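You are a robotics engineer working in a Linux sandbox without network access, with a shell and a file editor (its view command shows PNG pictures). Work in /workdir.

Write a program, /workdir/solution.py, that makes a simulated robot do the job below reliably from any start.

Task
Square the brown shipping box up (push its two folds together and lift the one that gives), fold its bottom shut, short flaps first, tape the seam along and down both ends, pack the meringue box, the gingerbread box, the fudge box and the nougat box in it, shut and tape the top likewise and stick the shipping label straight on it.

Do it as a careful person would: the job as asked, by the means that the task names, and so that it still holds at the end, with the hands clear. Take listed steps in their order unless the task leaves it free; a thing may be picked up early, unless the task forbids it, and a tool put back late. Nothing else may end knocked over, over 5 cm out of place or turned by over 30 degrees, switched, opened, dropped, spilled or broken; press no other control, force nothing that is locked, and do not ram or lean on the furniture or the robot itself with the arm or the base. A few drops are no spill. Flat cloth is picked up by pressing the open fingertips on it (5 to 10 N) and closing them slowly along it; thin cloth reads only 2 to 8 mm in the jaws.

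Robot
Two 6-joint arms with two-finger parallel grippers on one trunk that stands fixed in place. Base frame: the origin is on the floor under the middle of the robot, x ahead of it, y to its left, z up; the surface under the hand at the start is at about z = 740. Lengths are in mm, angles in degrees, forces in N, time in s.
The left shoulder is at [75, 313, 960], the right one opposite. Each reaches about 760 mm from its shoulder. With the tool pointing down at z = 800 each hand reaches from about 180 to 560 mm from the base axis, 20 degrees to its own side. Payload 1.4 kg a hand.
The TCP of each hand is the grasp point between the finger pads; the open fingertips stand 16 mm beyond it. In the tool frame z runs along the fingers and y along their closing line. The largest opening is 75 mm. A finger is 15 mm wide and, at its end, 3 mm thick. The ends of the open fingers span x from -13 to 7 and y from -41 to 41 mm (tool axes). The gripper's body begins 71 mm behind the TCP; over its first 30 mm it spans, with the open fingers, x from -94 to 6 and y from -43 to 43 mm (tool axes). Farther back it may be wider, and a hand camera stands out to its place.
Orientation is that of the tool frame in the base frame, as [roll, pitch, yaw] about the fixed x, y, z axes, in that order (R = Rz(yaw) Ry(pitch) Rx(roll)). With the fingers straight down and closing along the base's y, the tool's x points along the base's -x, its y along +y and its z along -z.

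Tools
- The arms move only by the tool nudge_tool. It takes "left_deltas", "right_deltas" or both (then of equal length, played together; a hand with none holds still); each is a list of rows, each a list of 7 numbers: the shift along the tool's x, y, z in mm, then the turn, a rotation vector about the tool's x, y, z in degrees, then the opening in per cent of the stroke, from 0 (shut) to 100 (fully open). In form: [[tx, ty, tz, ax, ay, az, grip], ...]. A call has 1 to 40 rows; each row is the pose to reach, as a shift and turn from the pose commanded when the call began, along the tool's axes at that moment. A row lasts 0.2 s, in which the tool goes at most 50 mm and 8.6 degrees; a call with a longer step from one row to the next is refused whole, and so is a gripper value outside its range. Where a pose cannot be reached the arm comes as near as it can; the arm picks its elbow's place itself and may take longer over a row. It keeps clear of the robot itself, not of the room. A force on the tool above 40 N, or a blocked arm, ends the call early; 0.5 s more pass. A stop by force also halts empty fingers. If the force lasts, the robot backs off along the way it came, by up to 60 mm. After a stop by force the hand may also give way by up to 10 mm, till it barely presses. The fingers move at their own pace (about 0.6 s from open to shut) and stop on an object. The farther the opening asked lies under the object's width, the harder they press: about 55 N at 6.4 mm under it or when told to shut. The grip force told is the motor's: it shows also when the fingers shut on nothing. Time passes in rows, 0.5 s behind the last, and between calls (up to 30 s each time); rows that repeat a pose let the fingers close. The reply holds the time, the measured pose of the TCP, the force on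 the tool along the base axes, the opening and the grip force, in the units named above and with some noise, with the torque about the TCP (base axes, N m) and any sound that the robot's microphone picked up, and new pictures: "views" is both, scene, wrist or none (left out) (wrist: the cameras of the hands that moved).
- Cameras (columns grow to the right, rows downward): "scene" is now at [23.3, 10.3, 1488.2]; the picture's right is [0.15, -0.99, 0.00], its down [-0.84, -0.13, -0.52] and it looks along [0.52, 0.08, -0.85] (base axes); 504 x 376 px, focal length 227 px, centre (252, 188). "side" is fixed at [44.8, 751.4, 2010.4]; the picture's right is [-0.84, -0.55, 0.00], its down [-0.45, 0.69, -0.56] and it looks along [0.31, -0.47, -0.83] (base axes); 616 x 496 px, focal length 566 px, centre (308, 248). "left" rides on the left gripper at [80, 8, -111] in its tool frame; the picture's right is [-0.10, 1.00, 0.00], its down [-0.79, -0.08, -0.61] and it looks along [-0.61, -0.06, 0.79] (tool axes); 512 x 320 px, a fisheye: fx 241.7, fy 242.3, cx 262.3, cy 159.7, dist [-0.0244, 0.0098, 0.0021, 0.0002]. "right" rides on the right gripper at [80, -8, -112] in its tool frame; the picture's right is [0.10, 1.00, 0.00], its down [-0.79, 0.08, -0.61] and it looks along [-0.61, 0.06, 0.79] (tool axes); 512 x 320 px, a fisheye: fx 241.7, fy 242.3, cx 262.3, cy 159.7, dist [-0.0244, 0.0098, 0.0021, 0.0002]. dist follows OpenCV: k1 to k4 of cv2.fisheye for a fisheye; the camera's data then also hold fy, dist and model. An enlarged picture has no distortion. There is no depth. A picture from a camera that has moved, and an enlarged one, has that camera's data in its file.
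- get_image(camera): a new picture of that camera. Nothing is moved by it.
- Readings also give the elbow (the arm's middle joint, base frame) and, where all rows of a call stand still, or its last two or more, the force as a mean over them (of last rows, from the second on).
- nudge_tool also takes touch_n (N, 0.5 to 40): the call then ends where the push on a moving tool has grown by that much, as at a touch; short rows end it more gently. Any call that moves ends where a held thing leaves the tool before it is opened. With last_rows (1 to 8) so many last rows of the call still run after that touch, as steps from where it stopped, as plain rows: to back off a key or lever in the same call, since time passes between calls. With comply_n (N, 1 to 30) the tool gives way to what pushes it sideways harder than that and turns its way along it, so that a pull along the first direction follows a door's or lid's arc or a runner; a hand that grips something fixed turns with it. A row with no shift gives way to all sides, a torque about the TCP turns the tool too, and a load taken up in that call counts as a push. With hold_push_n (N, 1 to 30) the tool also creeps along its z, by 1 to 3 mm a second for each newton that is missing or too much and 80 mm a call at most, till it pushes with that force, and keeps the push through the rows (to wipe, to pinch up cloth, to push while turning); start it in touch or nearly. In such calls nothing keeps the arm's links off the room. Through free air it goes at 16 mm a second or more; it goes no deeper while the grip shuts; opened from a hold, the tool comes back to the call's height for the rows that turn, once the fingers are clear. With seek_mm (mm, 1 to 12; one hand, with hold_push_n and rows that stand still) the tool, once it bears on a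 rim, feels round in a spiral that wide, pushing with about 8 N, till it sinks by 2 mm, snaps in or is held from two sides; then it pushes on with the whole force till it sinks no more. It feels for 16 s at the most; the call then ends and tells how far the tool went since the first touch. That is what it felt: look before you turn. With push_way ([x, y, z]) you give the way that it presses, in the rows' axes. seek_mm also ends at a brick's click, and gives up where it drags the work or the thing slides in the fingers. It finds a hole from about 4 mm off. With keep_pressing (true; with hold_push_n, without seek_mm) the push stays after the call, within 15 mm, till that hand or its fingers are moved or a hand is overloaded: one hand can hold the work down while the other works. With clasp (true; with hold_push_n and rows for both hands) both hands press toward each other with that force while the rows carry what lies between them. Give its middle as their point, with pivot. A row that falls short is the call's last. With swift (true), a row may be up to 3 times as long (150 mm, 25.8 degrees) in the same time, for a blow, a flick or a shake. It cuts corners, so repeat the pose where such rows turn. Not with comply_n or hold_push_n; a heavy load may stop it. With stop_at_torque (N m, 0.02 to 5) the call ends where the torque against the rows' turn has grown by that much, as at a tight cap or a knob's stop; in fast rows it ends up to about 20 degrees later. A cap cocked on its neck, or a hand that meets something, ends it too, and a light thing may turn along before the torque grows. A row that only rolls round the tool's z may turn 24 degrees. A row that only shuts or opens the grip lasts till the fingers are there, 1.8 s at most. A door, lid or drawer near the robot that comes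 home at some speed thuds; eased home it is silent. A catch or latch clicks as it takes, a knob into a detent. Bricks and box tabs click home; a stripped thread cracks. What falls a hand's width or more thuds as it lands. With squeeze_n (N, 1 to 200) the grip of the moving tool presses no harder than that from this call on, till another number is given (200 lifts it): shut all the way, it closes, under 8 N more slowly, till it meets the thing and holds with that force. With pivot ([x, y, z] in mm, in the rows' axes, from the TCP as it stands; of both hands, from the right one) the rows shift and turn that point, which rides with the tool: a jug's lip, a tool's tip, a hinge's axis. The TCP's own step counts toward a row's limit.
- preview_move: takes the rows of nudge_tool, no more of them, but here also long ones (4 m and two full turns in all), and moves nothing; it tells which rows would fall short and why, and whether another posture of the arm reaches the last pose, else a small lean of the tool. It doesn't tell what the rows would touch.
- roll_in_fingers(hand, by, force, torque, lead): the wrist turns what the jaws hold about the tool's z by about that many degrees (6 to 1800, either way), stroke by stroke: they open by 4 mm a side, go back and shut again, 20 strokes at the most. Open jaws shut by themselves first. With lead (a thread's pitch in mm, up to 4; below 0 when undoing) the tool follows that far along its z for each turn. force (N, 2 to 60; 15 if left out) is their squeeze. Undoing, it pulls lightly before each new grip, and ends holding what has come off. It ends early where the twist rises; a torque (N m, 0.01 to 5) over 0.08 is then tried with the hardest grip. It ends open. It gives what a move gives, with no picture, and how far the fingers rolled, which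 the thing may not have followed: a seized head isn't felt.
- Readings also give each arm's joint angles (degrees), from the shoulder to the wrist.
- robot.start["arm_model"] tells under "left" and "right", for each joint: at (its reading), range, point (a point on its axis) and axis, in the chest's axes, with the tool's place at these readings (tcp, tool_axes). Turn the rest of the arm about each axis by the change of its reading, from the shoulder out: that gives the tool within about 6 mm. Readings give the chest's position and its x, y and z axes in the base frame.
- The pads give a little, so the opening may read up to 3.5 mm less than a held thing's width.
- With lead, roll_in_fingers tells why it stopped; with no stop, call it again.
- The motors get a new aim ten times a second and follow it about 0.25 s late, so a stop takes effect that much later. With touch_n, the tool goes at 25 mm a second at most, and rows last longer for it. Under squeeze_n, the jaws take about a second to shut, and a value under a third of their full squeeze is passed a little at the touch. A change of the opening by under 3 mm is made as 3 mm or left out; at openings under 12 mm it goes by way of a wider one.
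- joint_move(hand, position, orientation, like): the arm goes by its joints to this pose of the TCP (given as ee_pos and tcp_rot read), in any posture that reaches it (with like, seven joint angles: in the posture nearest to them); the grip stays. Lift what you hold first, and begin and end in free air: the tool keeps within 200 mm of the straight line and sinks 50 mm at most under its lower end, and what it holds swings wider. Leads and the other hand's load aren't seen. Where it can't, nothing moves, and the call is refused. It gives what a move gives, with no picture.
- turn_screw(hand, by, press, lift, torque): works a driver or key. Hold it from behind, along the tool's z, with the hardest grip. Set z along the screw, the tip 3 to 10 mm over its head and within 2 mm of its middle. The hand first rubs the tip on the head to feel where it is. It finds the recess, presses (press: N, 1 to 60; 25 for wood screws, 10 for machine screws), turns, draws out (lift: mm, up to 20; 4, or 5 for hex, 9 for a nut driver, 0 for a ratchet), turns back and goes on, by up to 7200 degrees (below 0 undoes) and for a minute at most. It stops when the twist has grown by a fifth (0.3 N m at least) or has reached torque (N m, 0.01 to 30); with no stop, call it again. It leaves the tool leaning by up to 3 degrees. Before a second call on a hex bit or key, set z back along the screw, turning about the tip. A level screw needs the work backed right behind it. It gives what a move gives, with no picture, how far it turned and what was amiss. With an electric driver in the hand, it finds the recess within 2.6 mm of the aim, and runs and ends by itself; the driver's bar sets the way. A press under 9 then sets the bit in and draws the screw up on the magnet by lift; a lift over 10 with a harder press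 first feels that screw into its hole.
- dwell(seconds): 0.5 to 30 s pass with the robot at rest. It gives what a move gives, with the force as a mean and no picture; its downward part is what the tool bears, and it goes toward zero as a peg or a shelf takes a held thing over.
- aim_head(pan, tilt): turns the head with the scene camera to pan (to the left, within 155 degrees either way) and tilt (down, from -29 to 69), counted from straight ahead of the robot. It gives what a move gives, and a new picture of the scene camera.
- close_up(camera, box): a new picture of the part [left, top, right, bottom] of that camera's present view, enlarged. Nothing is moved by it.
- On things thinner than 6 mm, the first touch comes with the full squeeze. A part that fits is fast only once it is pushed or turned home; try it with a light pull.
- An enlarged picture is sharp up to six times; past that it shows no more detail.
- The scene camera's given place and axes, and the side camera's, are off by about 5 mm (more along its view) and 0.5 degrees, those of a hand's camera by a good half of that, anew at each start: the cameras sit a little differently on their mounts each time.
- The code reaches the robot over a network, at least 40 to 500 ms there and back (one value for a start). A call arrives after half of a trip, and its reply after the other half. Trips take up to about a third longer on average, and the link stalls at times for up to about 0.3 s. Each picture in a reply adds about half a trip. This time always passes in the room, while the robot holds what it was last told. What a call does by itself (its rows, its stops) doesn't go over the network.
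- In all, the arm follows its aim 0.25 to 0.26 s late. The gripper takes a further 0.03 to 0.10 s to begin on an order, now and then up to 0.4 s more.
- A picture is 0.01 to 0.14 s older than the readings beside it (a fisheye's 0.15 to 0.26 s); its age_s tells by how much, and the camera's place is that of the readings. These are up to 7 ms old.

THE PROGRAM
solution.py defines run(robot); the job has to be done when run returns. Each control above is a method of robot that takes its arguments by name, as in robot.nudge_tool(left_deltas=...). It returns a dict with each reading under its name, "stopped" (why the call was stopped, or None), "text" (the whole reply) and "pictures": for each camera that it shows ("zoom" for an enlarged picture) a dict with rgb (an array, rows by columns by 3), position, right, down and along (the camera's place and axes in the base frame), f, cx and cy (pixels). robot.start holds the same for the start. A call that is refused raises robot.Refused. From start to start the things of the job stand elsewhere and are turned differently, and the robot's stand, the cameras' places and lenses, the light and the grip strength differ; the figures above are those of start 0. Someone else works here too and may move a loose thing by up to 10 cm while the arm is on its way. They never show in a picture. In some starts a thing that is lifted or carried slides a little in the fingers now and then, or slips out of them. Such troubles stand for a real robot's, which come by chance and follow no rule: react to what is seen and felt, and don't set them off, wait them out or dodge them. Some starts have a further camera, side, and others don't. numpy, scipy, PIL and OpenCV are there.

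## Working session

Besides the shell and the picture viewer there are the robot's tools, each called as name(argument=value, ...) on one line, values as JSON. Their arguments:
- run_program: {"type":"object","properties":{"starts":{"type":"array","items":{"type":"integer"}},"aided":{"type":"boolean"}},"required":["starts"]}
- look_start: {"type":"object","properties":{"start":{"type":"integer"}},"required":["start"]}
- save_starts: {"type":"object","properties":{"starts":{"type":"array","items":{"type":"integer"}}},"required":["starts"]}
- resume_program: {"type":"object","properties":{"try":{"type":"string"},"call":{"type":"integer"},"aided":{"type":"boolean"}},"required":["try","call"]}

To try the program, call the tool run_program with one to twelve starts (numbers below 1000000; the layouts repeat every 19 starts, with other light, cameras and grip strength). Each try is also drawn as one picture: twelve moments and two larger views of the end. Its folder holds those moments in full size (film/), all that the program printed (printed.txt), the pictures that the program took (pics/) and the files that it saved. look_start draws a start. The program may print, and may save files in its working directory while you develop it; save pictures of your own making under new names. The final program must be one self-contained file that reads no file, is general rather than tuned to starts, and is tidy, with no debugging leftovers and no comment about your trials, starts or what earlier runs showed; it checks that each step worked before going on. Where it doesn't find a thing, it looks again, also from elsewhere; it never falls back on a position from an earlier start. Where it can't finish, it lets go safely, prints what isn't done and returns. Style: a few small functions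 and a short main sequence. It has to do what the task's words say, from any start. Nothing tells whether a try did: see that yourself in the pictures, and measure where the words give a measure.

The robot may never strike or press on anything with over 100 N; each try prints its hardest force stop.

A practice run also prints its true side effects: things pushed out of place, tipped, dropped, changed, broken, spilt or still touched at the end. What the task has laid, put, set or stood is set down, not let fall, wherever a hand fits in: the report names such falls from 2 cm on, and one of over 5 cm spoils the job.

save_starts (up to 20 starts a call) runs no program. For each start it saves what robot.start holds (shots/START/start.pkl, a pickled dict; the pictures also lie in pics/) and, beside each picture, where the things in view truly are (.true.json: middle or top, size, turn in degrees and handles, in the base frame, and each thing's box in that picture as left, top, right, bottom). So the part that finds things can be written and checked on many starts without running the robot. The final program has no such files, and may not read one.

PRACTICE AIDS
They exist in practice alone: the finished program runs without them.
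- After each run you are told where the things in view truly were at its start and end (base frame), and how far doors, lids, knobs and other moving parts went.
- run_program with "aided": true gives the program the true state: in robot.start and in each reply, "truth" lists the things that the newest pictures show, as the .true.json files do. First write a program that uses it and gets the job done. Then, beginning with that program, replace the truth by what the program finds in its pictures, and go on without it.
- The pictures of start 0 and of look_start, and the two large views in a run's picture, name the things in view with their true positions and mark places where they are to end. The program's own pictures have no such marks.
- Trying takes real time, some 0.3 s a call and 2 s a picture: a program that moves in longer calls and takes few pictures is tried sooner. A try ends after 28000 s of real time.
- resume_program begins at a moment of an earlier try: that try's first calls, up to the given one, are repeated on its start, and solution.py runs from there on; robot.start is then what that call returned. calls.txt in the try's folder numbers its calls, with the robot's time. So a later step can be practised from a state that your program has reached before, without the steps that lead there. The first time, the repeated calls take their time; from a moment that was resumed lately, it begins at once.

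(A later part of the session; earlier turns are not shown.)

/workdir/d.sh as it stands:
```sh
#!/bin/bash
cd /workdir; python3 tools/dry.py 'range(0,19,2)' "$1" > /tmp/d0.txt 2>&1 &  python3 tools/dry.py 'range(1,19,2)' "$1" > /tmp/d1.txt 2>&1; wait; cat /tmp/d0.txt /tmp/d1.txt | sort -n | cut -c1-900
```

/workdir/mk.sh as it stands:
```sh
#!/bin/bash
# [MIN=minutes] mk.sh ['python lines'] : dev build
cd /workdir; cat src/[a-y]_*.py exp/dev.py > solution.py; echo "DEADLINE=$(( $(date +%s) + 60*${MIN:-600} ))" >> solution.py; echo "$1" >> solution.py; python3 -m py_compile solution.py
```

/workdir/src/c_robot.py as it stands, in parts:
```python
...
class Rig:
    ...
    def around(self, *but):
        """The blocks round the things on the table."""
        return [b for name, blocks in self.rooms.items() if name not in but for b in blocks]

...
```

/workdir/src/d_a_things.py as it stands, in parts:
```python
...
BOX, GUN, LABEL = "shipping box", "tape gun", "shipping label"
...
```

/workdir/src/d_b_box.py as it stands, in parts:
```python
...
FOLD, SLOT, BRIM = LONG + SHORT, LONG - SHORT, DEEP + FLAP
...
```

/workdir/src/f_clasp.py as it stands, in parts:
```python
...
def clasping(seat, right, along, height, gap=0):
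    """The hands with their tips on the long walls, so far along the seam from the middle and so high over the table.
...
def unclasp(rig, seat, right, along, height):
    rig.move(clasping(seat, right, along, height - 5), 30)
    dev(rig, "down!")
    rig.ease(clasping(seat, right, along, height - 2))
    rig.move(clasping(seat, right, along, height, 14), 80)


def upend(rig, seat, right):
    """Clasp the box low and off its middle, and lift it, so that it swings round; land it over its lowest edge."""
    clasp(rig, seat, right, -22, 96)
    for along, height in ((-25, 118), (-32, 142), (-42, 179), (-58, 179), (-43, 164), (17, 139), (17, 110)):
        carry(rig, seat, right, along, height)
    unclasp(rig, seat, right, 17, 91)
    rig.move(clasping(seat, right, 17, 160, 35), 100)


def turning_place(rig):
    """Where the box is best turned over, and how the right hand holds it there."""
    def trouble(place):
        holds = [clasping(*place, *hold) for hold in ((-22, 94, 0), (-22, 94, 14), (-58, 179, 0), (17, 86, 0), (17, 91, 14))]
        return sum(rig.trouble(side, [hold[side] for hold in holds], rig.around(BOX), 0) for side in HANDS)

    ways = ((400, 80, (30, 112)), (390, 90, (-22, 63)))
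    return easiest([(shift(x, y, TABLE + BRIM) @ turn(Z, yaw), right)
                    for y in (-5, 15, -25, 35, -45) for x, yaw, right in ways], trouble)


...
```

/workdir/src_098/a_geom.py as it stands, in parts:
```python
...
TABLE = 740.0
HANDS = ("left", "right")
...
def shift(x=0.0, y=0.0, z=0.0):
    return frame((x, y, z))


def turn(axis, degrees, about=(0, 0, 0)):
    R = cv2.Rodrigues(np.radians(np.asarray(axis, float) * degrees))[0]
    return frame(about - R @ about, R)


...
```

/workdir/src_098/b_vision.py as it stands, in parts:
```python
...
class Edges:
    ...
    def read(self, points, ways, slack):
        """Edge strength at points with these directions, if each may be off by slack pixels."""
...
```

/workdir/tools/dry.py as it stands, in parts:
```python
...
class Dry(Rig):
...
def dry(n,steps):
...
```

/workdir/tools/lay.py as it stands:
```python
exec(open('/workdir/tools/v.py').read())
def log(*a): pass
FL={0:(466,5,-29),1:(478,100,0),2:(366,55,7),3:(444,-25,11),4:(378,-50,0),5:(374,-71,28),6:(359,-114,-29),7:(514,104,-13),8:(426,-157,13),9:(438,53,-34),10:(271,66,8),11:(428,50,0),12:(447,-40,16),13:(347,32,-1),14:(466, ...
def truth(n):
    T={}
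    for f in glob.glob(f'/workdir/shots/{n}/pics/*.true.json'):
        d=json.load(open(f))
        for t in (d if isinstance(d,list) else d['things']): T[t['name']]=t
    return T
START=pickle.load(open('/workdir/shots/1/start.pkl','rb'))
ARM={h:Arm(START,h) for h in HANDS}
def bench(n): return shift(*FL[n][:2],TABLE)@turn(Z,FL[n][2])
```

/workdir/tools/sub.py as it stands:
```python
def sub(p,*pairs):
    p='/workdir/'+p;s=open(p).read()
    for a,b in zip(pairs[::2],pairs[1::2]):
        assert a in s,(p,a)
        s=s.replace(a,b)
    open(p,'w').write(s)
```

View /workdir/view/a.png

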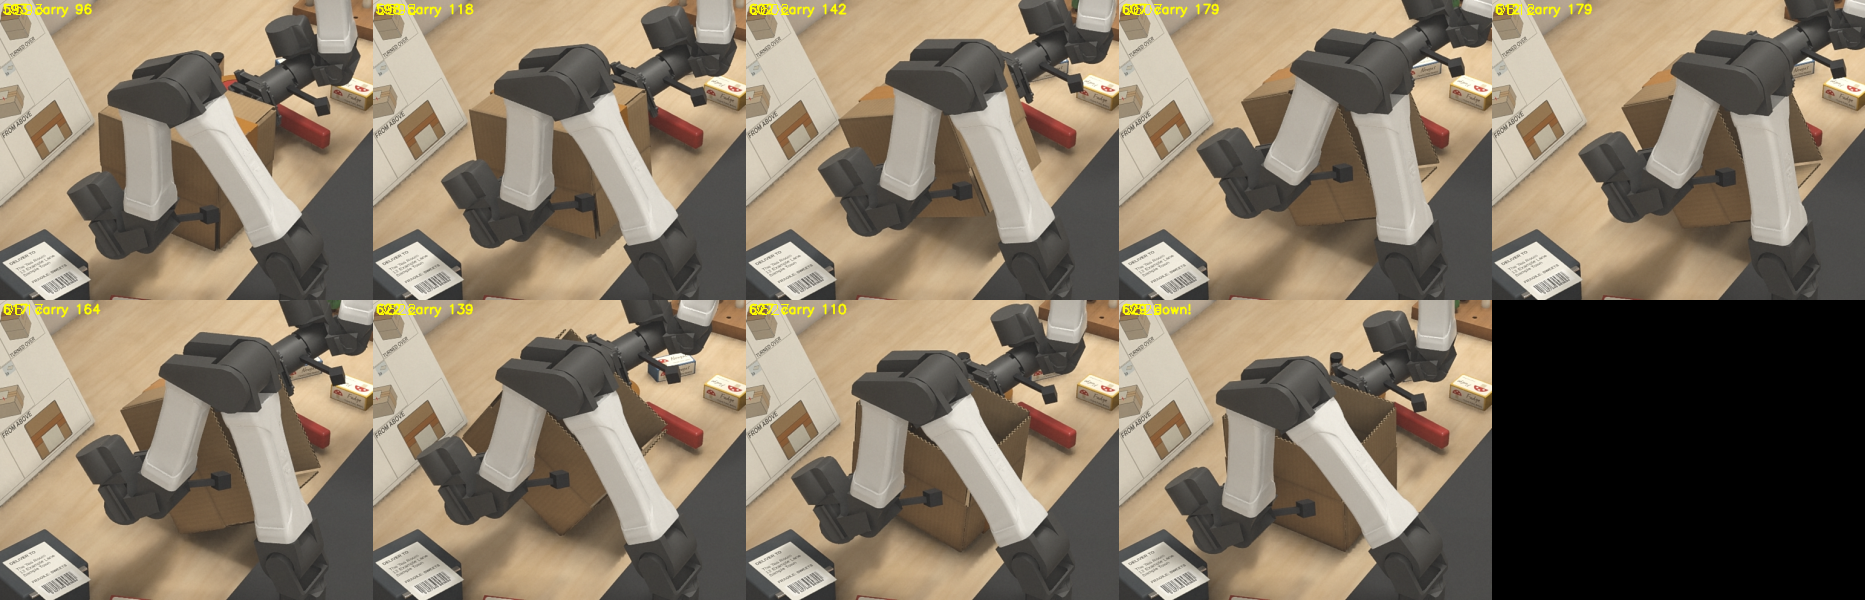

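```bash
cd /workdir && python3 - <<'EOF'
exec(open('/workdir/tools/sub.py').read())
sub('src/f_clasp.py','unclasp(rig, seat, right, 17, 91)','unclasp(rig, seat, right, 17, 86)','(17, 86, 0), (17, 91, 14))','(17, 82, 0), (17, 86, 14))')
EOF
time E=8 ./d.sh 'range(9,11)'; cat src/h_gun.py src/i_tape.py src/k_label.py
```

```text
0  
1  
2  
3  
4  ['9turn_o [] 18']
5  
6  
7  
8  
9  
10  
11  
12  
13  
14  
15  
16  ['9turn_o [] 17']
17  
18  

# ---------------------------------------------------------------- the tape gun

GUN_BALLS = [(-48, 0, 0, 22), (-10, 0, 0, 22), (30, 0, 0, 22), (*ROLL, 60), (185, -10, 0, 36), (*ROLLER, 28)]
WIELD = hand((45, 0, -10), 0, 88, 180)                # the right hand's grasp for taping
VISE = turn(X, 180) @ hand((0, 0, -10), 0, 90, 180)   # the left hand's, from the other side
SWAP = aim((330, 0, 1130), -Y, X)                     # where the grasp is changed


def bear_gun(rig, side, grasp):
    check(17 < rig.opening(side) < 26, "the gun isn't in the fingers")
    rig.arms[side].hold(GUN, grasp, GUN_BALLS, 5.3, (100, 8, 0), ROLLER)


def see_gun(rig, side):
    """Look how far the gun has slipped along the pads, between which it also rocks; returns its pose."""
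    arm, shape = rig.arms[side], SHAPES[GUN]
    rig.rest()
    guess = rig.pose(side) @ inv(arm.grasp)
    edges = Edges(rig.look(*middle(guess, shape)))
    gun, fit = locate(edges, shape.lines, guess, (12, 3, 10, 0, 12, 2), shape.solids, rig.blocks())
    if fit < 0.45:
        gun, fit = locate(edges, shape.lines, guess, (25, 4, 14, 0, 45, 3), shape.solids, rig.blocks())
    log("see gun", side, (inv(guess) @ gun)[:3, 3], rotvec(inv(guess) @ gun), round(fit, 2))
    check(fit > 0.3, "the gun can't be made out in the hand")
    slip = inv(guess) @ gun
    bear_gun(rig, side, inv(frame(slip[:3, 3] * (1, 0, 1)) @ turn(Y, rotvec(slip)[1])) @ arm.grasp)
    return gun


def hand_over(rig, giver, grasp):
    """Let the other hand take the gun in the air."""
    taker = OTHER[giver]
    rig.travel({giver: SWAP @ rig.arms[giver].grasp})
    rig.settle(giver)
    T = see_gun(rig, giver) @ grasp
    rig.grip({taker: 75})
    rig.travel({taker: T @ shift(z=-65)})
    rig.settle(taker)
    rig.move({taker: T}, 50)
    rig.settle(taker)
    rig.grip({taker: 0})
    bear_gun(rig, taker, grasp)
    rig.arms[giver].hold()
    rig.take_up()
    rig.grip({giver: 60})
    rig.move({giver: rig.goal(giver) @ shift(z=-65)}, 80)


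def lift_gun(rig):
    """Pick the gun up in a grasp in which the right hand reaches its place on the table."""
    gun = find(rig, GUN)
    grasp = rig.lifting = easiest([hand((38, 0, -10), 0, pitch) for pitch in (72, 80, 62, 54)], lambda grasp: rig.trouble(
        "right", [shift(z=z) @ gun @ grasp for z in (0, 110)], rig.around(GUN), 46))
    rig.grip({"right": 46})
    rig.travel({"right": shift(z=110) @ gun @ grasp})
    T = rig.remember(GUN, confirm(rig, GUN, "right"), SHAPES[GUN]) @ grasp
    rig.move({"right": shift(z=45) @ T})
    rig.settle("right")
    rig.move({"right": T}, 50)
    rig.settle("right")
    rig.grip({"right": 0})
    bear_gun(rig, "right", grasp)
    rig.ease({"right": [shift(z=20) @ T, shift(-15, 0, 120) @ T]})


def hold_gun(rig, grasp):
    """Get the gun into the right hand in this grasp, with the left hand for a vise."""
    left, right = (rig.arms[side] for side in HANDS)
    if GUN not in (left.thing, right.thing):
        lift_gun(rig)
    for _ in range(3):
        if right.thing == GUN:
            rig.travel({"right": SWAP @ right.grasp})
            see_gun(rig, "right")
            far, angle = apart(right.grasp, grasp)
            if far < 14 and angle < 9:
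                return rig.park("left")
            hand_over(rig, "right", shift(min(right.grasp[0, 3] - 46, 0)) @ VISE)
        hand_over(rig, "left", grasp)
    raise Miss("the gun doesn't sit right in the hand")


def put_gun(rig):
    """Lay the gun back in its place."""
    home, arm = rig.places[GUN], rig.arms["right"]
    hold_gun(rig, rig.lifting)
    T = home @ arm.grasp
    rig.travel({"right": shift(z=110) @ T})
    rig.move({"right": shift(z=22) @ T}, 100)
    rig.settle("right")
    rig.move({"right": T}, 25)
    arm.hold()
    rig.take_up()
    rig.grip({"right": 46})
    rig.move({"right": shift(z=90) @ T}, 100)
    rig.park()
    far, angle = apart(find(rig, GUN), home)
    rig.remember(GUN, home, SHAPES[GUN])
    check(far < 25 and angle < 15, "the gun doesn't lie in its place")

# ---------------------------------------------------------------- taping

# A seam frame lies on the middle of the seam: x toward the end nearer the robot, z up.
END, RIM = LONG + CARD, 12.0     # where the end walls are, and the roller's radius


def hold_shut(rig, seat, upper, lower):
    """Press both long flaps down with the left hand's two fingers; returns the seat, which shifts under that."""
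    holder = seat @ hand((0, 78, LID), -90, 62)
    aside = frame(FLAP / 2 * (sin(upper[0]) - sin(upper[2])) * seat[:3, 0])
    rig.grip({"left": 75})
    rig.travel({"left": aside @ shift(z=85) @ holder})
    confirm(rig, BOX)
    rig.move({"left": aside @ shift(z=10 + FLAP * cos(min(upper))) @ holder}, 40)
    rig.settle("left")
    rig.move({"left": aside @ shift(z=FLAP / 2 * cos(min(upper))) @ holder}, 40, {"left": -4 * Z})
    rig.move({"left": shift(z=15 * cos(min(upper))) @ holder}, 40, {"left": -12 * Z})
    rig.arms["left"].grip = 64
    rig.move({"left": holder}, 40, {"left": -20 * Z})
    rig.rest()
    height = rig.pose("left")[2, 3] - holder[2, 3]
    dev(rig, "shut! %.1f" % height)
    check(abs(height) < 12, "the long flaps don't go down")
    rig.move({"left": rig.pose("left")}, 30, {"left": -20 * Z - 4.5 * seat[:3, 1]})
    return find_box(rig, lower, SHUT)[0]


def hold_down(rig, seat):
    """Press on the taped top with the left hand's tips, so that the box stays while its end is taped."""
    presser = seat @ hand((58, 15, LID + 2), -160, 62, -60)
    rig.grip({"left": 0})
    rig.travel({"left": shift(z=8) @ presser @ shift(z=-28)})
    rig.settle("left")
    rig.move({"left": presser}, 40)
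    rig.bear({"left": presser}, {"left": -12 * Z})


def let_go(rig, away):
    rig.ease({"left": [rig.goal("left"), shift(z=30) @ rig.goal("left") @ shift(z=-away)]})
    rig.park("left")


def run_tape(rig, seat, upper, lower, force):
    """Roll the tape up the far end, along the seam and down the near end, and cut it there."""
    seam, arm, wall = seat @ shift(z=LID) @ turn(Z, 90), rig.arms["right"], END + RIM

    def pose(s, z, slope):
        """The hand, with the roller at (s, z) and the handle rising at this slope behind it."""
        return seam @ aim((s, 0, z), Y, (-cos(slope), 0, -sin(slope))) @ frame(-ROLLER) @ arm.grasp

    def roller():
        return at(inv(seam) @ rig.pose("right"), arm.point)

    def note(*a):
        log(np.array(a, float), roller(), "trim", seam[:3, :3].T @ arm.trim, rig.sounds.count("rip"), rig.sounds.count("snap"), "L", at(inv(seam), rig.pose("left")[:3, 3]), *((seam[:3, :3].T @ rig.last[h + "_force"]).round() for h in HANDS))

    def bring(s, z, slope, ahead=0, down=0, within=2):
        rig.reach({"right": pose(s, z, slope)}, {"right": seam[:3, :3] @ (ahead, 0, -down)}, within=within)
        note(s, z, slope, ahead, down)

    def hover(s, z, slope):
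        rig.ease({"right": pose(s, z, slope)}, 40)
        rig.settle("right")
        note(s, z, slope)

    def roll(s, z, slope, ahead=0, down=0):
        press = seam[:3, :3] @ (ahead, 0, -down)
        rig.move({"right": pose(s, z, slope)}, 30, {"right": press + arm.trim})
        note(s, z, slope, ahead, down)
        check(arm.catch_up(press, 6) < 35 and unit(press) @ seam[:3, :3] @ (roller() - (s, 0, z)) < 25,
              "the roller has left its track")

    def land(s):
        """Set the roller on the top, as near to its edge as it stays."""
        for s in (s, s + 10):
            hover(s, RIM + 9, 97)
            bring(s, RIM, 97, 0, 2, within=3)
            bring(s, RIM, 97, 0, 6, within=3)
            if roller()[2] > 0:
                return bring(s, RIM, 97, 0, force, within=3)
            hover(far - 8, 24, 97)
        raise Miss("the roller finds no footing on the top")

    def lean_on(s, z, slope, way):
        """Press the roller on an end wall, harder and harder; returns where it feels the wall."""
        felt = []
        for ahead in (2, 4, 6, force - 2):
            bring(s, z, slope, way * ahead, within=4)
            felt.append(roller()[0] - 1.3 * way * ahead)
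            if abs(felt[-1] - s) > 22:
                dev(rig, "slides!")
                rig.ease({"right": pose(s - 25 * way, z, slope)})
                raise Miss("the box slides away from the roller")
        return felt[-1]

    rig.travel({"right": pose(-wall - 35, 10, 97)})
    seat = hold_shut(rig, seat, upper, lower)
    rig.sounds = ""
    for aside in (0, 9, -9):
        seam = seat @ shift(aside, 0, LID) @ turn(Z, 90)
        hover(-wall - 22, -68, 97)
        far = lean_on(-wall, -68, 97, 1)
        for z in (-57, -46, -35, -24, -13):
            roll(far, z, 97, force - 2)
        dev(rig, "wall1!")
        if "rip" in rig.sounds:
            break
        hover(-wall - 22, -20, 97)
    check("rip" in rig.sounds, "the tape doesn't take")
    bring(far, -8, 97, 5, within=4)
    bring(far - 1, -6, 97, 0.01, within=4)
    rig.press("left", -14 * Z)
    hover(far - 2, RIM + 9, 97)
    land(far + 31)
    for s in range(-87, 107, 12):
        roll(s, RIM, np.interp(s, (-99, -20, 50, 100), (97, 72, 55, 47)), 0, force)
        if s == -39:
            dev(rig, "mid!")
            let_go(rig, 40)
        if s == 93:
            hold_down(rig, seat)
    bring(106, RIM + 1, 47, 0, 0.01, within=4)
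    rig.press("left", -20 * Z + 4.5 * seat[:3, 1])
    hover(wall + 14, RIM + 4, 47)
    hover(wall + 12, -15, 47)
    near = lean_on(wall, -15, 47, -1)
    for z in (-27, -40, -53, -66):
        roll(near, z, 47, 2 - force)
    dev(rig, "down!")
    for slope in (53, 59):
        bring(near, -66, slope, -6, within=4)
    rig.ease({"right": [pose(wall + 30, -66, 60), pose(wall + 30, 40, 60)]}, 40)
    let_go(rig, 0)


def tape_gaps(rig, seat):
    """How many centimetres of the seam and of the near end show no tape."""
    picture, seam = rig.look(at(seat, 30 * Z), 150), seat @ shift(z=LID) @ turn(Z, 90)
    line = [(s, 0) for s in range(-100, 105, 10)] + [(END, z) for z in (-12, -22, -32)]
    tint = tints(picture, at(seam, [[(s, y, z) for y in (-12, -8, 8, 12, -44, -36, 36, 44)] for s, z in line]))
    orange = tint[..., 0] - tint[..., 1]
    contrast = orange[:, :4].mean(1) - orange[:, 4:].mean(1)
    log("tape", (100 * contrast).round())
    return np.sum(contrast < 0.07)


def tape(rig, lower):
    """Tape the upper end; where that leaves gaps, once more and harder."""
    seat, upper = bring_box(rig, TAPING, lower, CREASED, SHUT)
    for force in (11, 14):
        hold_gun(rig, WIELD)
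        run_tape(rig, seat, upper, lower, force)
        rig.park()
        seat, upper = find_box(rig, lower, SHUT, CREASED)
        if upper == SHUT and tape_gaps(rig, seat) < 2:
            return
    raise Miss("the tape has gaps")

# ---------------------------------------------------------------- the label

LABELLED = shift(SHORT / 2, 0, LID) @ turn(Z, -90)    # the label's place in the box's seat


def take_label(rig):
    """Pinch the label's free end at a slant, in a grasp that also suits its spot, and peel it off the feeder."""
    def way(grasp):
        places = (-40, 35), (-35, -8), (0, -8), (0, 0), (3, 25), (10, 55), (-20, 100)
        return [label @ shift(x, 0, z) @ grasp for x, z in places]

    if rig.arms["left"].thing == LABEL:
        return
    label, spot = find(rig, LABEL), rig.places[BOX] @ LABELLED
    grasps = [hand((-41, 0, 12.5), 0, 30, roll) @ turn(Y, veer) for veer in (0, -15, 15, -30, 30) for roll in (-90, 90)]
    grasp = easiest(grasps, lambda grasp: rig.trouble("left", way(grasp) + [spot @ grasp], rig.around(LABEL, BOX), 42))
    above, before, under, on, *peeling = way(grasp)
    rig.grip({"left": 42})
    rig.travel({"left": above})
    rig.move({"left": before}, 80)
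    confirm(rig, LABEL)
    rig.settle("left")
    rig.move({"left": under}, 30)
    rig.settle("left")
    rig.grip({"left": 14})
    rig.move({"left": on}, 30)
    rig.settle("left")
    rig.grip({"left": 0})
    dev(rig, "pinch! %.1f" % rig.opening("left"), label[:3, 3], 110)
    rig.arms["left"].hold(LABEL, grasp, [(x, 0, 0, 38) for x in (-19, 19)])
    rig.move({"left": peeling}, 30)
    rig.park()
    if label_shows(rig, label, 12)[1] > 0.78:
        rig.arms["left"].hold()
        raise Miss("the label stayed on the feeder")


def label_shows(rig, guess, spread):
    """Where a label lies near a guess, and how well its edges show."""
    T, fit = locate(Edges(rig.look(guess[:3, 3], 110)), SHAPES[LABEL].lines, guess, (spread, spread, 0, 0, 0, 20))
    log("label", (inv(guess) @ T)[:3, 3], round(apart(T, guess)[1], 1), round(fit, 2))
    return T, fit


def lay_label(rig, label):
    """Lay the held label down, far end first; the fingers stay on its near end."""
    grasp = rig.arms["left"].grasp
    rig.travel({"left": label @ shift(22, 0, 100) @ grasp})
    confirm(rig, BOX)
    for x, z in ((22, 62), (19, 50), (10, 30), (3, 12), (0, 2)):
        rig.move({"left": label @ shift(x, 0, z) @ grasp}, 30)
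        rig.settle("left")
    rig.arms["left"].hold()
    dev(rig, "laid!", None, 130)


def press_label(rig, label):
    """Press the label on with the right hand's tips; the left hand lets go of it on the way."""
    def dab(x):
        T = label @ hand((x, 0, 0), *way)
        rig.move({"right": shift(z=14) @ T}, 80)
        rig.settle("right")
        rig.move({"right": T}, 30)
        rig.reach({"right": T}, {"right": -10 * Z})
        dev(rig, "dab", None, 110)

    def lift(height):
        rig.ease({"right": [rig.goal("right"), shift(z=height) @ rig.goal("right")]})

    def trouble(way):
        T = label @ hand((5, 0, 0), *way)
        return right.strain(T) + max(25 - spacing(right.balls(right.solve(T)[0]), left.balls(left.goal)), 0)

    left, right = (rig.arms[side] for side in HANDS)
    way = easiest([(toward, pitch, roll) for roll in (0, 40, -40) for pitch in (60, 54) for toward in (60, 90, 120, 150)], trouble)
    rig.grip({"right": 0})
    rig.travel({"right": label @ hand((38, 0, 60), *way)})
    dab(38)
    lift(16)
    dab(5)
    if rig.busy(["left"]):
        rig.grip({"left": 13})
        rig.move({"left": [label @ shift(x, 0, z) @ inv(label) @ rig.goal("left") for x, z in ((-35, 2), (-50, 68))]}, 30)
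        rig.park("left")
    lift(16)
    dab(-38)
    lift(40)
    rig.park()


def stick_label(rig):
    """Stick the label that the left hand holds on the left half of the top, along the seam."""
    spot = find_box(rig, SHUT, SHUT)[0] @ LABELLED
    if rig.arms["left"].thing == LABEL:
        lay_label(rig, spot)
    press_label(rig, spot)
    spot = find_box(rig, SHUT, SHUT)[0] @ LABELLED
    label, fit = label_shows(rig, spot, 25)
    check(fit > 0.6 and apart(label, spot)[1] < 8, "the label doesn't lie straight on the box")
real	0m11.271s
user	0m20.577s
sys	0m0.388s
```

```bash
cd /workdir && cat > /tmp/s5.py <<'EOF'
import sys;A=sys.argv[1];sys.argv=['x']
exec(open('/workdir/tools/dry.py').read())
for n in eval(A):
    g=RIG[0]=Dry(n);res=[]
    for x in (360,375,390,405,420):
       for yaw in (90,96,102):
        for y in range(-65,66,10):
          for right in ((-22,63),(-10,63)):
            spot=shift(x,y,TABLE+BRIM)@turn(Z,yaw)
            holds=[clasping(spot,right,*h) for h in((-22, 94, 0), (-22, 94, 14), (-58, 179, 0), (17, 82, 0), (17, 86, 14))]
            r=[round(g.trouble(s,[h[s] for h in holds],g.around(BOX),0)) for s in HANDS]
            res.append((sum(r),abs(x-390)+abs(yaw-90)*3,x,y,yaw,right[0],r))
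    res.sort();print(n,[r[2:] for r in res[:9]],[r[2:] for r in res if r[1]==0][:3],g.places[LABEL][:2,3])
EOF
python3 /tmp/s5.py '[4]' & python3 /tmp/s5.py '[16]'; wait
```

```text
4 [(390, 65, 96, -22, [4, 0]), (390, 55, 96, -22, [5, 0]), (375, 65, 96, -22, [5, 0]), (375, -35, 90, -22, [6, 0]), (390, 35, 96, -22, [6, 0]), (390, 45, 96, -22, [6, 0]), (375, 45, 96, -22, [6, 0]), (375, 55, 96, -22, [6, 0]), (375, -5, 90, -22, [7, 0])] [(390, -45, 90, -22, [6, 5]), (390, -35, 90, -22, [11, 0]), (390, -45, 90, -10, [6, 8])] [483. 250.]
16 [(390, 65, 96, -22, [4, 0]), (390, 55, 96, -22, [5, 0]), (375, 65, 96, -22, [5, 0]), (375, -35, 90, -22, [6, 0]), (390, 35, 96, -22, [6, 0]), (390, 45, 96, -22, [6, 0]), (375, 45, 96, -22, [6, 0]), (375, 55, 96, -22, [6, 0]), (375, -5, 90, -22, [7, 0])] [(390, -45, 90, -22, [6, 4]), (390, -35, 90, -22, [11, 0]), (390, -45, 90, -10, [6, 7])] [483. 250.]
```

```bash
cd /workdir && python3 - <<'EOF'
exec(open('/workdir/tools/sub.py').read())
sub('src/f_clasp.py','ways = ((400, 80, (30, 112)), (390, 90, (-22, 63)))','ways = ((400, 80, (30, 112)), (390, 90, (-22, 63)), (375, 90, (-22, 63)))','for y in (-5, 15, -25, 35, -45)','for y in (-5, 15, -35, 35)')
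EOF
E=3 ./d.sh 'range(9,11)'; ls cache | tr '\n' ' '; MIN=95 ./mk.sh; tail -3 solution.py
```

```text
0  
1  
2  
3  ['10pack [70, 0, 0] 5']
4 9turn_o l-shi 5 unclasp:28 ['9turn_o [] 9']
5  
6  ['4stand_ -35 5', '5fold_s -35 5', '6fold_l -35 5', '7tape -35 5', '10pack -35 5', '10pack -35 5']
7  
8  ['4stand_ -35 5', '5fold_s -35 5', '6fold_l -35 5', '7tape -35 5', '10pack -35 5', '10pack -35 5']
9  
10  ['10pack [57, 20, 180] 8']
11  
12  
13  ['9turn_o [] 7']
14  
15  
16 9turn_o l-shi 5 unclasp:28 ['9turn_o [] 9']
17  
18  
0_left.npy 0_right.npy 10_left.npy 10_right.npy 13_left.npy 13_right.npy 14_left.npy 14_right.npy 15_left.npy 15_right.npy 17_left.npy 17_right.npy 1_left.npy 1_right.npy 2_left.npy 2_right.npy 4_left.npy 4_right.npy 5_left.npy 5_right.npy 6_left.npy 6_right.npy 7_left.npy 7_right.npy 8_left.npy 8_right.npy 9_left.npy 9_right.npy     TRIES=n
DEADLINE=1798240603
```

run_program(starts=[1,3,11,12,15,16,18,19,25,27,36,29], aided=true)

```text
start 1: the program ran to its end; ended at 1193 s after 553 calls; force stops 0; side effects: none; picture: runs/111_start1/film.png
truly, at the start (base frame, mm): meringue box middle [409.0, 337.0, 761.0], turned -169.0 degrees; brown shipping box inside top [433.0, 180.0, 823.0], turned -90.0 degrees; gingerbread box middle [401.0, 509.0, 757.0], turned -46.0 degrees; fudge box middle [491.0, -370.0, 755.0], turned 93.0 degrees; nougat box middle [379.0, -408.0, 754.0], turned 130.0 degrees; shipping label middle [583.0, 400.0, 815.0], turned -90.0 degrees; short toadstool stem middle [448.0, -570.0, 777.0], turned -90.0 degrees; tall toadstool stem middle [498.0, -620.0, 788.0], turned -90.0 degrees; chocolate fir middle [548.0, -570.0, 795.0], turned -90.0 degrees; red tape gun middle [486.0, -204.0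, 769.0], turned -2.0 degrees; short toadstool stem middle [448.0, -670.0, 777.0], turned -90.0 degrees; chocolate fir middle [548.0, -620.0, 795.0], turned -90.0 degrees; cake pillar middle [598.0, -570.0, 801.0], turned -90.0 degrees; drying block middle [523.0, -645.0, 754.0], turned -90.0 degrees; chocolate fir middle [548.0, -670.0, 795.0], turned -90.0 degrees; cake pillar middle [598.0, -620.0, 801.0], turned -90.0 degrees
truly, at the end (base frame, mm): brown shipping box middle [454.0, -88.0, 853.0], turned 83.0 degrees; meringue box middle [466.0, 337.0, 761.0], turned -167.0 degrees; brown shipping box inside top [508.0, -13.0, 857.0], turned 83.0 degrees; gingerbread box middle [401.0, 509.0, 757.0], turned -46.0 degrees; fudge box middle [491.0, -370.0, 755.0], turned 93.0 degrees; nougat box middle [379.0, -408.0, 754.0], turned 130.0 degrees; shipping label middle [583.0, 400.0, 815.0], turned -90.0 degrees; short toadstool stem middle [448.0, -570.0, 777.0], turned -90.0 degrees; short toadstool stem middle [448.0, -670.0, 777.0], turned -90.0 degrees; tall toadstool stem middle [498.0, -620.0, 788.0], turned -90.0 degrees; chocolate fir middle [548.0, -570.0, 795.0], turned -90.0 degrees; chocolate fir middle [548.0, -620.0, 795.0], turned -90.0 degrees; drying block middle [523.0, -645.0, 754.0], turned -90.0 degrees; chocolate fir middle [548.0, -670.0, 795.0], turned -90.0 degrees; cake pillar middle [598.0, -570.0, 801.0], turned -90.0 degrees; cake pillar middle [598.0, -620.0, 801.0], turned -90.0 degrees
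truly, parts that move: brown shipping box left bottom flap turns from 90 (shut) to 0 (open) degrees: 0 at the start, -0.2 to 135.6 on the way, 89.7 at the end; brown shipping box front bottom flap turns from 90 (shut) to 0 (open) degrees: 0 at the start, -1.1 to 90.3 on the way, 89.9 at the end; brown shipping box left wall turns from 90 (shut) to 0 (open) degrees: 2 at the start, 2 to 135 on the way, 87.6 at the end; brown shipping box left top flap turns from 90 (shut) to 0 (open) degrees: 0 at the start, 0 to 0 on the way, 0 at the end; brown shipping box front top flap turns from 90 (shut) to 0 (open) degrees: 0 at the start, -0.6 to 1.4 on the way, 0.8 at the end; brown shipping box back wall turns from 90 (shut) to 0 (open) degrees: 178 at the start, 45 to 178 on the way, 92.4 at the end; brown shipping box back bottom flap turns from 90 (shut) to 0 (open) degrees: 0 at the start, -2 to 90.3 on the way, 89.8 at the end; brown shipping box back top flap turns from 90 (shut) to 0 (open) degrees: 0 at the start, 0 to 2 on the way, 0.6 at the end
Stopped, because the box can't be made out. Not done: turn the box over; pack the meringue box; pack the gingerbread box; pack the fudge box; pack the nougat box; fold the top's short flaps; fold the top's long flaps; tape the top; put the tape gun back; take the label; stick the label on

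start 3: the program ran to its end; ended at 1195 s after 630 calls; force stops 0; side effects: none; picture: runs/111_start3/film.png
truly, at the start (base frame, mm): brown shipping box middle [429.0, 54.0, 742.0], turned -79.0 degrees; meringue box middle [302.0, 275.0, 761.0], turned 10.0 degrees; brown shipping box inside top [385.0, 45.0, 823.0], turned -79.0 degrees; gingerbread box middle [361.0, 407.0, 757.0], turned -25.0 degrees; fudge box middle [290.0, -525.0, 755.0], turned 150.0 degrees; nougat box middle [456.0, -473.0, 754.0], turned -48.0 degrees; shipping label middle [482.0, 305.0, 815.0], turned -97.0 degrees; red tape gun middle [416.0, -323.0, 769.0], turned 5.0 degrees; short toadstool stem middle [348.0, -720.0, 777.0], turned -90.0 degrees; label feeder middle [508.0, 302.0, 777.0], turned -97.0 degrees; chocolate fir middle [448.0, -720.0, 795.0], turned -90.0 degrees; brown shipping box right bottom flap middle [379.0, -150.0, 745.0], turned to -0.0 degrees (shut 90.0, open 0.0); brown shipping box back bottom flap middle [369.0, -121.0, 751.0], turned to 0.0 degrees (shut 90.0, open 0.0); cake pillar middle [498.0, -720.0, 801.0], turned -90.0 degrees; tall toadstool stem middle [398.0, -770.0, 788.0], turned -90.0 degrees; chocolate fir middle [448.0, -770.0, 795.0], turned -90.0 degrees
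truly, at the end (base frame, mm): brown shipping box middle [407.0, -95.0, 871.0], turned -24.0 degrees; meringue box middle [302.0, 275.0, 761.0], turned 10.0 degrees; brown shipping box inside top [440.0, -20.0, 916.0], turned -24.0 degrees; gingerbread box middle [361.0, 407.0, 757.0], turned -25.0 degrees; fudge box middle [290.0, -525.0, 755.0], turned 150.0 degrees; nougat box middle [456.0, -473.0, 754.0], turned -48.0 degrees; shipping label middle [482.0, 305.0, 815.0], turned -97.0 degrees; red tape gun middle [412.0, -322.0, 769.0], turned 5.0 degrees; short toadstool stem middle [348.0, -720.0, 777.0], turned -90.0 degrees; chocolate fir middle [448.0, -720.0, 795.0], turned -90.0 degrees; label feeder middle [508.0, 302.0, 777.0], turned -97.0 degrees; cake pillar middle [498.0, -720.0, 801.0], turned -90.0 degrees; chocolate fir middle [448.0, -770.0, 795.0], turned -90.0 degrees; brown shipping box front bottom flap middle [418.0, -71.0, 953.0], turned to 40.4 degrees (shut 90.0, open 0.0); short toadstool stem middle [348.0, -820.0, 777.0], turned -90.0 degrees; cake pillar middle [498.0, -770.0, 801.0], turned -90.0 degrees
truly, parts that move: brown shipping box right bottom flap turns from 90 (shut) to 0 (open) degrees: -0 at the start, -0 to 131.5 on the way, 84.8 at the end; brown shipping box back bottom flap turns from 90 (shut) to 0 (open) degrees: 0 at the start, -9 to 1.4 on the way, 0.1 at the end; brown shipping box left wall turns from 90 (shut) to 0 (open) degrees: 2 at the start, 2 to 135 on the way, 88.7 at the end; brown shipping box left top flap turns from 90 (shut) to 0 (open) degrees: 0 at the start, -1 to 0 on the way, -0.9 at the end; brown shipping box front top flap turns from 90 (shut) to 0 (open) degrees: 0 at the start, 0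 to 4 on the way, 0.3 at the end; brown shipping box left bottom flap turns from 90 (shut) to 0 (open) degrees: 0 at the start, 0 to 108.7 on the way, 87.7 at the end; brown shipping box front bottom flap turns from 90 (shut) to 0 (open) degrees: 0 at the start, -1.2 to 74.7 on the way, 40.4 at the end; brown shipping box back wall turns from 90 (shut) to 0 (open) degrees: 178 at the start, 45 to 178 on the way, 91.3 at the end
Stopped, because stopped in row 1 (right hand): the arm was blocked; the commanded pose is now the measured one. Not done: tape the bottom; put the tape gun back; turn the box over; pack the meringue box; pack the gingerbread box; pack the fudge box; pack the nougat box; fold the top's short flaps; fold the top's long flaps; tape the top; put the tape gun back; take the label; stick the label on

start 11: the program ran to its end; ended at 1425 s after 696 calls; force stops 0; side effects: none; picture: runs/111_start11/film.png
truly, at the start (base frame, mm): brown shipping box middle [428.0, 130.0, 742.0], turned -90.0 degrees; meringue box middle [326.0, 314.0, 761.0], turned -135.0 degrees; brown shipping box inside top [383.0, 130.0, 823.0], turned -90.0 degrees; gingerbread box middle [351.0, 509.0, 757.0], turned -112.0 degrees; fudge box middle [294.0, -394.0, 755.0], turned 151.0 degrees; nougat box middle [489.0, -438.0, 754.0], turned 29.0 degrees; shipping label middle [533.0, 350.0, 815.0], turned -90.0 degrees; short toadstool stem middle [398.0, -620.0, 777.0], turned -90.0 degrees; red tape gun middle [437.0, -253.0, 769.0], turned -2.0 degrees; chocolate fir middle [498.0, -620.0, 795.0], turned -90.0 degrees; tall toadstool stem middle [448.0, -670.0, 788.0], turned -90.0 degrees; cake pillar middle [548.0, -620.0, 801.0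], turned -90.0 degrees; chocolate fir middle [498.0, -670.0, 795.0], turned -90.0 degrees; short toadstool stem middle [398.0, -720.0, 777.0], turned -90.0 degrees; label feeder middle [559.0, 350.0, 777.0], turned -90.0 degrees; drying block middle [473.0, -695.0, 754.0], turned -90.0 degrees
truly, at the end (base frame, mm): brown shipping box middle [450.0, -91.0, 853.0], turned 84.0 degrees; meringue box middle [326.0, 314.0, 761.0], turned -135.0 degrees; brown shipping box inside top [504.0, -14.0, 856.0], turned 84.0 degrees; gingerbread box middle [351.0, 509.0, 757.0], turned -112.0 degrees; fudge box middle [294.0, -394.0, 755.0], turned 151.0 degrees; nougat box middle [489.0, -438.0, 754.0], turned 29.0 degrees; shipping label middle [533.0, 350.0, 815.0], turned -90.0 degrees; short toadstool stem middle [398.0, -620.0, 777.0], turned -90.0 degrees; tall toadstool stem middle [448.0, -670.0, 788.0], turned -90.0 degrees; chocolate fir middle [498.0, -620.0, 795.0], turned -90.0 degrees; short toadstool stem middle [398.0, -720.0, 777.0], turned -90.0 degrees; chocolate fir middle [498.0, -670.0, 795.0], turned -90.0 degrees; cake pillar middle [548.0, -620.0, 801.0], turned -90.0 degrees; red tape gun middle [436.0, -254.0, 769.0], turned -1.0 degrees; label feeder middle [559.0, 350.0, 777.0], turned -90.0 degrees; drying block middle [473.0, -695.0, 754.0], turned -90.0 degrees
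truly, parts that move: brown shipping box left wall turns from 90 (shut) to 0 (open) degrees: 2 at the start, 2 to 135 on the way, 88.5 at the end; brown shipping box front top flap turns from 90 (shut) to 0 (open) degrees: 0 at the start, -0.6 to 1.5 on the way, 0.7 at the end; brown shipping box left top flap turns from 90 (shut) to 0 (open) degrees: 0 at the start, 0 to 0 on the way, 0 at the end; brown shipping box back wall turns from 90 (shut) to 0 (open) degrees: 178 at the start, 45 to 178 on the way, 91.5 at the end; brown shipping box front bottom flap turns from 90 (shut) to 0 (open) degrees: 0 at the start, -1 to 90.3 on the way, 89.8 at the end; brown shipping box back top flap turns from 90 (shut) to 0 (open) degrees: 0 at the start, -0.8 to 1.8 on the way, -0 at the end; brown shipping box left bottom flap turns from 90 (shut) to 0 (open) degrees: 0 at the start, 0 to 136.3 on the way, 89.7 at the end; brown shipping box right wall turns from 90 (shut) to 0 (open) degrees: 2 at the start, 2 to 135 on the way, 88.5 at the end
Stopped, because the box can't be made out. Not done: turn the box over; pack the meringue box; pack the gingerbread box; pack the fudge box; pack the nougat box; fold the top's short flaps; fold the top's long flaps; tape the top; put the tape gun back; take the label; stick the label on

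start 12: the program ran to its end; ended at 1226 s after 639 calls; force stops 0; side effects: none; picture: runs/111_start12/film.png
truly, at the start (base frame, mm): brown shipping box middle [425.0, 36.0, 742.0], turned -74.0 degrees; meringue box middle [363.0, 236.0, 761.0], turned -73.0 degrees; brown shipping box inside top [382.0, 24.0, 823.0], turned -74.0 degrees; gingerbread box middle [393.0, 458.0, 757.0], turned 160.0 degrees; fudge box middle [415.0, -469.0, 755.0], turned -8.0 degrees; nougat box middle [531.0, -500.0, 754.0], turned 162.0 degrees; shipping label middle [485.0, 272.0, 815.0], turned -61.0 degrees; short toadstool stem middle [398.0, -670.0, 777.0], turned -90.0 degrees; label feeder middle [507.0, 285.0, 777.0], turned -61.0 degrees; brown shipping box left wall middle [416.0, 65.0, 748.0], turned to 2.0 degrees (shut 90.0, open 0.0); brown shipping box left bottom flap middle [332.0, 41.0, 748.0], turned to 0.0 degrees (shut 90.0, open 0.0); chocolate fir middle [498.0, -670.0, 795.0], turned -90.0 degrees; tall toadstool stem middle [448.0, -720.0, 788.0], turned -90.0 degrees; brown shipping box left top flap middle [500.0, 89.0, 748.0], turned to 0.0 degrees (shut 90.0, open 0.0); brown shipping box front bottom flap middle [337.0, 11.0, 742.0], turned to 0.0 degrees (shut 90.0, open 0.0); chocolate fir middle [498.0, -720.0, 795.0], turned -90.0 degrees
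truly, at the end (base frame, mm): brown shipping box middle [416.0, -84.0, 853.0], turned 88.0 degrees; meringue box middle [363.0, 236.0, 761.0], turned -73.0 degrees; brown shipping box inside top [464.0, -4.0, 857.0], turned 88.0 degrees; gingerbread box middle [393.0, 458.0, 757.0], turned 160.0 degrees; fudge box middle [415.0, -469.0, 755.0], turned -8.0 degrees; nougat box middle [531.0, -500.0, 754.0], turned 162.0 degrees; shipping label middle [485.0, 272.0, 815.0], turned -61.0 degrees; short toadstool stem middle [398.0, -670.0, 777.0], turned -90.0 degrees; chocolate fir middle [498.0, -670.0, 795.0], turned -90.0 degrees; tall toadstool stem middle [448.0, -720.0, 788.0], turned -90.0 degrees; red tape gun middle [447.0, -310.0, 769.0], turned 16.0 degrees; short toadstool stem middle [398.0, -770.0, 777.0], turned -90.0 degrees; label feeder middle [507.0, 285.0, 777.0], turned -61.0 degrees; chocolate fir middle [498.0, -720.0, 795.0], turned -90.0 degrees; cake pillar middle [548.0, -670.0, 801.0], turned -90.0 degrees; drying block middle [473.0, -745.0, 754.0], turned -90.0 degrees
truly, parts that move: brown shipping box left wall turns from 90 (shut) to 0 (open) degrees: 2 at the start, 2 to 135 on the way, 87.7 at the end; brown shipping box left bottom flap turns from 90 (shut) to 0 (open) degrees: 0 at the start, 0 to 137 on the way, 89.7 at the end; brown shipping box left top flap turns from 90 (shut) to 0 (open) degrees: 0 at the start, 0 to 0 on the way, 0 at the end; brown shipping box front bottom flap turns from 90 (shut) to 0 (open) degrees: 0 at the start, -3.8 to 90.3 on the way, 90 at the end; brown shipping box front top flap turns from 90 (shut) to 0 (open) degrees: 0 at the start, -0.3 to 4.3 on the way, 1.1 at the end; brown shipping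 box back wall turns from 90 (shut) to 0 (open) degrees: 178 at the start, 45 to 178 on the way, 92.3 at the end; brown shipping box back top flap turns from 90 (shut) to 0 (open) degrees: 0 at the start, 0 to 2.4 on the way, 0.9 at the end; brown shipping box back bottom flap turns from 90 (shut) to 0 (open) degrees: 0 at the start, -2 to 90.3 on the way, 89.9 at the end
Stopped, because the box can't be made out. Not done: turn the box over; pack the meringue box; pack the gingerbread box; pack the fudge box; pack the nougat box; fold the top's short flaps; fold the top's long flaps; tape the top; put the tape gun back; take the label; stick the label on

start 15: the program ran to its end; ended at 1246 s after 678 calls; force stops 0; side effects: none; picture: runs/111_start15/film.png
truly, at the start (base frame, mm): brown shipping box middle [428.0, 130.0, 742.0], turned -90.0 degrees; meringue box middle [403.0, 489.0, 761.0], turned 167.0 degrees; brown shipping box inside top [383.0, 130.0, 823.0], turned -90.0 degrees; gingerbread box middle [440.0, 320.0, 757.0], turned 117.0 degrees; fudge box middle [385.0, -425.0, 755.0], turned 8.0 degrees; nougat box middle [541.0, -395.0, 754.0], turned 132.0 degrees; shipping label middle [533.0, 350.0, 815.0], turned -90.0 degrees; brown shipping box left bottom flap middle [341.0, 160.0, 748.0], turned to 0.0 degrees (shut 90.0, open 0.0); brown shipping box front bottom flap middle [337.0, 130.0, 742.0], turned to 0.0 degrees (shut 90.0, open 0.0); brown shipping box left wall middle [428.0, 160.0, 748.0], turned to 2.0 degrees (shut 90.0, open 0.0); brown shipping box left top flap middle [516.0, 160.0, 748.0], turned to 0.0 degrees (shut 90.0, open 0.0); short toadstool stem middle [398.0, -620.0, 777.0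], turned -90.0 degrees; red tape gun middle [436.0, -254.0, 769.0], turned -2.0 degrees; brown shipping box front top flap middle [519.0, 130.0, 742.0], turned to 0.0 degrees (shut 90.0, open 0.0); label feeder middle [559.0, 350.0, 777.0], turned -90.0 degrees; brown shipping box back bottom flap middle [337.0, -30.0, 751.0], turned to 0.0 degrees (shut 90.0, open 0.0)
truly, at the end (base frame, mm): brown shipping box middle [447.0, -100.0, 853.0], turned 83.0 degrees; meringue box middle [403.0, 489.0, 761.0], turned 167.0 degrees; brown shipping box inside top [501.0, -24.0, 854.0], turned 83.0 degrees; gingerbread box middle [440.0, 320.0, 757.0], turned 117.0 degrees; fudge box middle [385.0, -425.0, 755.0], turned 8.0 degrees; nougat box middle [541.0, -395.0, 754.0], turned 132.0 degrees; shipping label middle [533.0, 350.0, 815.0], turned -90.0 degrees; short toadstool stem middle [398.0, -620.0, 777.0], turned -90.0 degrees; tall toadstool stem middle [448.0, -670.0, 788.0], turned -90.0 degrees; chocolate fir middle [498.0, -620.0, 795.0], turned -90.0 degrees; short toadstool stem middle [398.0, -720.0, 777.0], turned -90.0 degrees; chocolate fir middle [498.0, -670.0, 795.0], turned -90.0 degrees; cake pillar middle [548.0, -620.0, 801.0], turned -90.0 degrees; red tape gun middle [427.0, -254.0, 769.0], turned -2.0 degrees; drying block middle [473.0, -695.0, 754.0], turned -90.0 degrees; label feeder middle [559.0, 350.0, 777.0], turned -90.0 degrees
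truly, parts that move: brown shipping box left bottom flap turns from 90 (shut) to 0 (open) degrees: 0 at the start, -0.3 to 136.8 on the way, 89.7 at the end; brown shipping box front bottom flap turns from 90 (shut) to 0 (open) degrees: 0 at the start, -4.3 to 90.3 on the way, 90 at the end; brown shipping box left wall turns from 90 (shut) to 0 (open) degrees: 2 at the start, 2 to 135 on the way, 89.4 at the end; brown shipping box left top flap turns from 90 (shut) to 0 (open) degrees: 0 at the start, 0 to 0 on the way, 0 at the end; brown shipping box front top flap turns from 90 (shut) to 0 (open) degrees: 0 at the start, -16.2 to 2.2 on the way, -3.2 at the end; brown shipping box back bottom flap turns from 90 (shut) to 0 (open) degrees: 0 at the start, -2 to 90.3 on the way, 89.8 at the end; brown shipping box back wall turns from 90 (shut) to 0 (open) degrees: 178 at the start, 45 to 178 on the way, 90.6 at the end; brown shipping box back top flap turns from 90 (shut) to 0 (open) degrees: 0 at the start, 0 to 16.7 on the way, 5.1 at the end
Stopped, because the box can't be made out. Not done: turn the box over; pack the meringue box; pack the gingerbread box; pack the fudge box; pack the nougat box; fold the top's short flaps; fold the top's long flaps; tape the top; put the tape gun back; take the label; stick the label on

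start 16: the program ran to its end; ended at 403 s after 202 calls; force stops 0; side effects: none; picture: runs/111_start16/film.png
truly, at the start (base frame, mm): meringue box middle [357.0, 404.0, 761.0], turned 170.0 degrees; brown shipping box inside top [447.0, 52.0, 823.0], turned -94.0 degrees; gingerbread box middle [291.0, 232.0, 757.0], turned 1.0 degrees; fudge box middle [309.0, -509.0, 755.0], turned -80.0 degrees; nougat box middle [460.0, -495.0, 754.0], turned 96.0 degrees; shipping label middle [483.0, 250.0, 815.0], turned -90.0 degrees; brown shipping box left bottom flap middle [407.0, 85.0, 748.0], turned to 0.0 degrees (shut 90.0, open 0.0); brown shipping box front bottom flap middle [401.0, 56.0, 742.0], turned to 0.0 degrees (shut 90.0, open 0.0); brown shipping box left wall middle [494.0, 79.0, 748.0], turned to 2.0 degrees (shut 90.0, open 0.0); red tape gun middle [386.0, -354.0, 769.0], turned -2.0 degrees; label feeder middle [509.0, 250.0, 777.0], turned -90.0 degrees; brown shipping box back bottom flap middle [389.0, -104.0, 751.0], turned to 0.0 degrees (shut 90.0, open 0.0); short toadstool stem middle [348.0, -720.0, 777.0], turned -90.0 degrees; brown shipping box left top flap middle [581.0, 72.0, 748.0], turned to 0.0 degrees (shut 90.0, open 0.0); brown shipping box right bottom flap middle [390.0, -134.0, 745.0], turned to -0.0 degrees (shut 90.0, open 0.0); brown shipping box front top flap middle [583.0, 42.0, 742.0], turned to 0.0 degrees (shut 90.0, open 0.0)
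truly, at the end (base frame, mm): brown shipping box middle [495.0, 49.0, 783.0], turned -138.0 degrees; meringue box middle [357.0, 404.0, 761.0], turned 170.0 degrees; brown shipping box inside top [485.0, 60.0, 875.0], turned -138.0 degrees; gingerbread box middle [291.0, 232.0, 757.0], turned 1.0 degrees; fudge box middle [309.0, -509.0, 755.0], turned -80.0 degrees; nougat box middle [460.0, -495.0, 754.0], turned 96.0 degrees; shipping label middle [483.0, 250.0, 815.0], turned -90.0 degrees; red tape gun middle [386.0, -354.0, 769.0], turned -2.0 degrees; short toadstool stem middle [348.0, -720.0, 777.0], turned -90.0 degrees; chocolate fir middle [448.0, -720.0, 795.0], turned -90.0 degrees; tall toadstool stem middle [398.0, -770.0, 788.0], turned -90.0 degrees; cake pillar middle [498.0, -720.0, 801.0], turned -90.0 degrees; chocolate fir middle [448.0, -770.0, 795.0], turned -90.0 degrees; label feeder middle [509.0, 250.0, 777.0], turned -90.0 degrees; short toadstool stem middle [348.0, -820.0, 777.0], turned -90.0 degrees; cake pillar middle [498.0, -770.0, 801.0], turned -90.0 degrees
truly, parts that move: brown shipping box left bottom flap turns from 90 (shut) to 0 (open) degrees: 0 at the start, 0 to 0.4 on the way, 0 at the end; brown shipping box front bottom flap turns from 90 (shut) to 0 (open) degrees: 0 at the start, -0.1 to 0.2 on the way, 0 at the end; brown shipping box left wall turns from 90 (shut) to 0 (open) degrees: 2 at the start, 2 to 135 on the way, 91.4 at the end; brown shipping box back bottom flap turns from 90 (shut) to 0 (open) degrees: 0 at the start, -1.7 to 1.1 on the way, -1.7 at the end; brown shipping box left top flap turns from 90 (shut) to 0 (open) degrees: 0 at the start, 0 to 0.2 on the way, 0.2 at the end; brown shipping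 box right bottom flap turns from 90 (shut) to 0 (open) degrees: -0 at the start, -0 to -0 on the way, -0 at the end; brown shipping box front top flap turns from 90 (shut) to 0 (open) degrees: 0 at the start, 0 to 0.1 on the way, 0.1 at the end; brown shipping box back wall turns from 90 (shut) to 0 (open) degrees: 178 at the start, 45 to 178 on the way, 88.6 at the end
Stopped, because the box can't be made out. Not done: stand it bottom up; fold the bottom's short flaps; fold the bottom's long flaps; tape the bottom; put the tape gun back; turn the box over; pack the meringue box; pack the gingerbread box; pack the fudge box; pack the nougat box; fold the top's short flaps; fold the top's long flaps; tape the top; put the tape gun back; take the label; stick the label on

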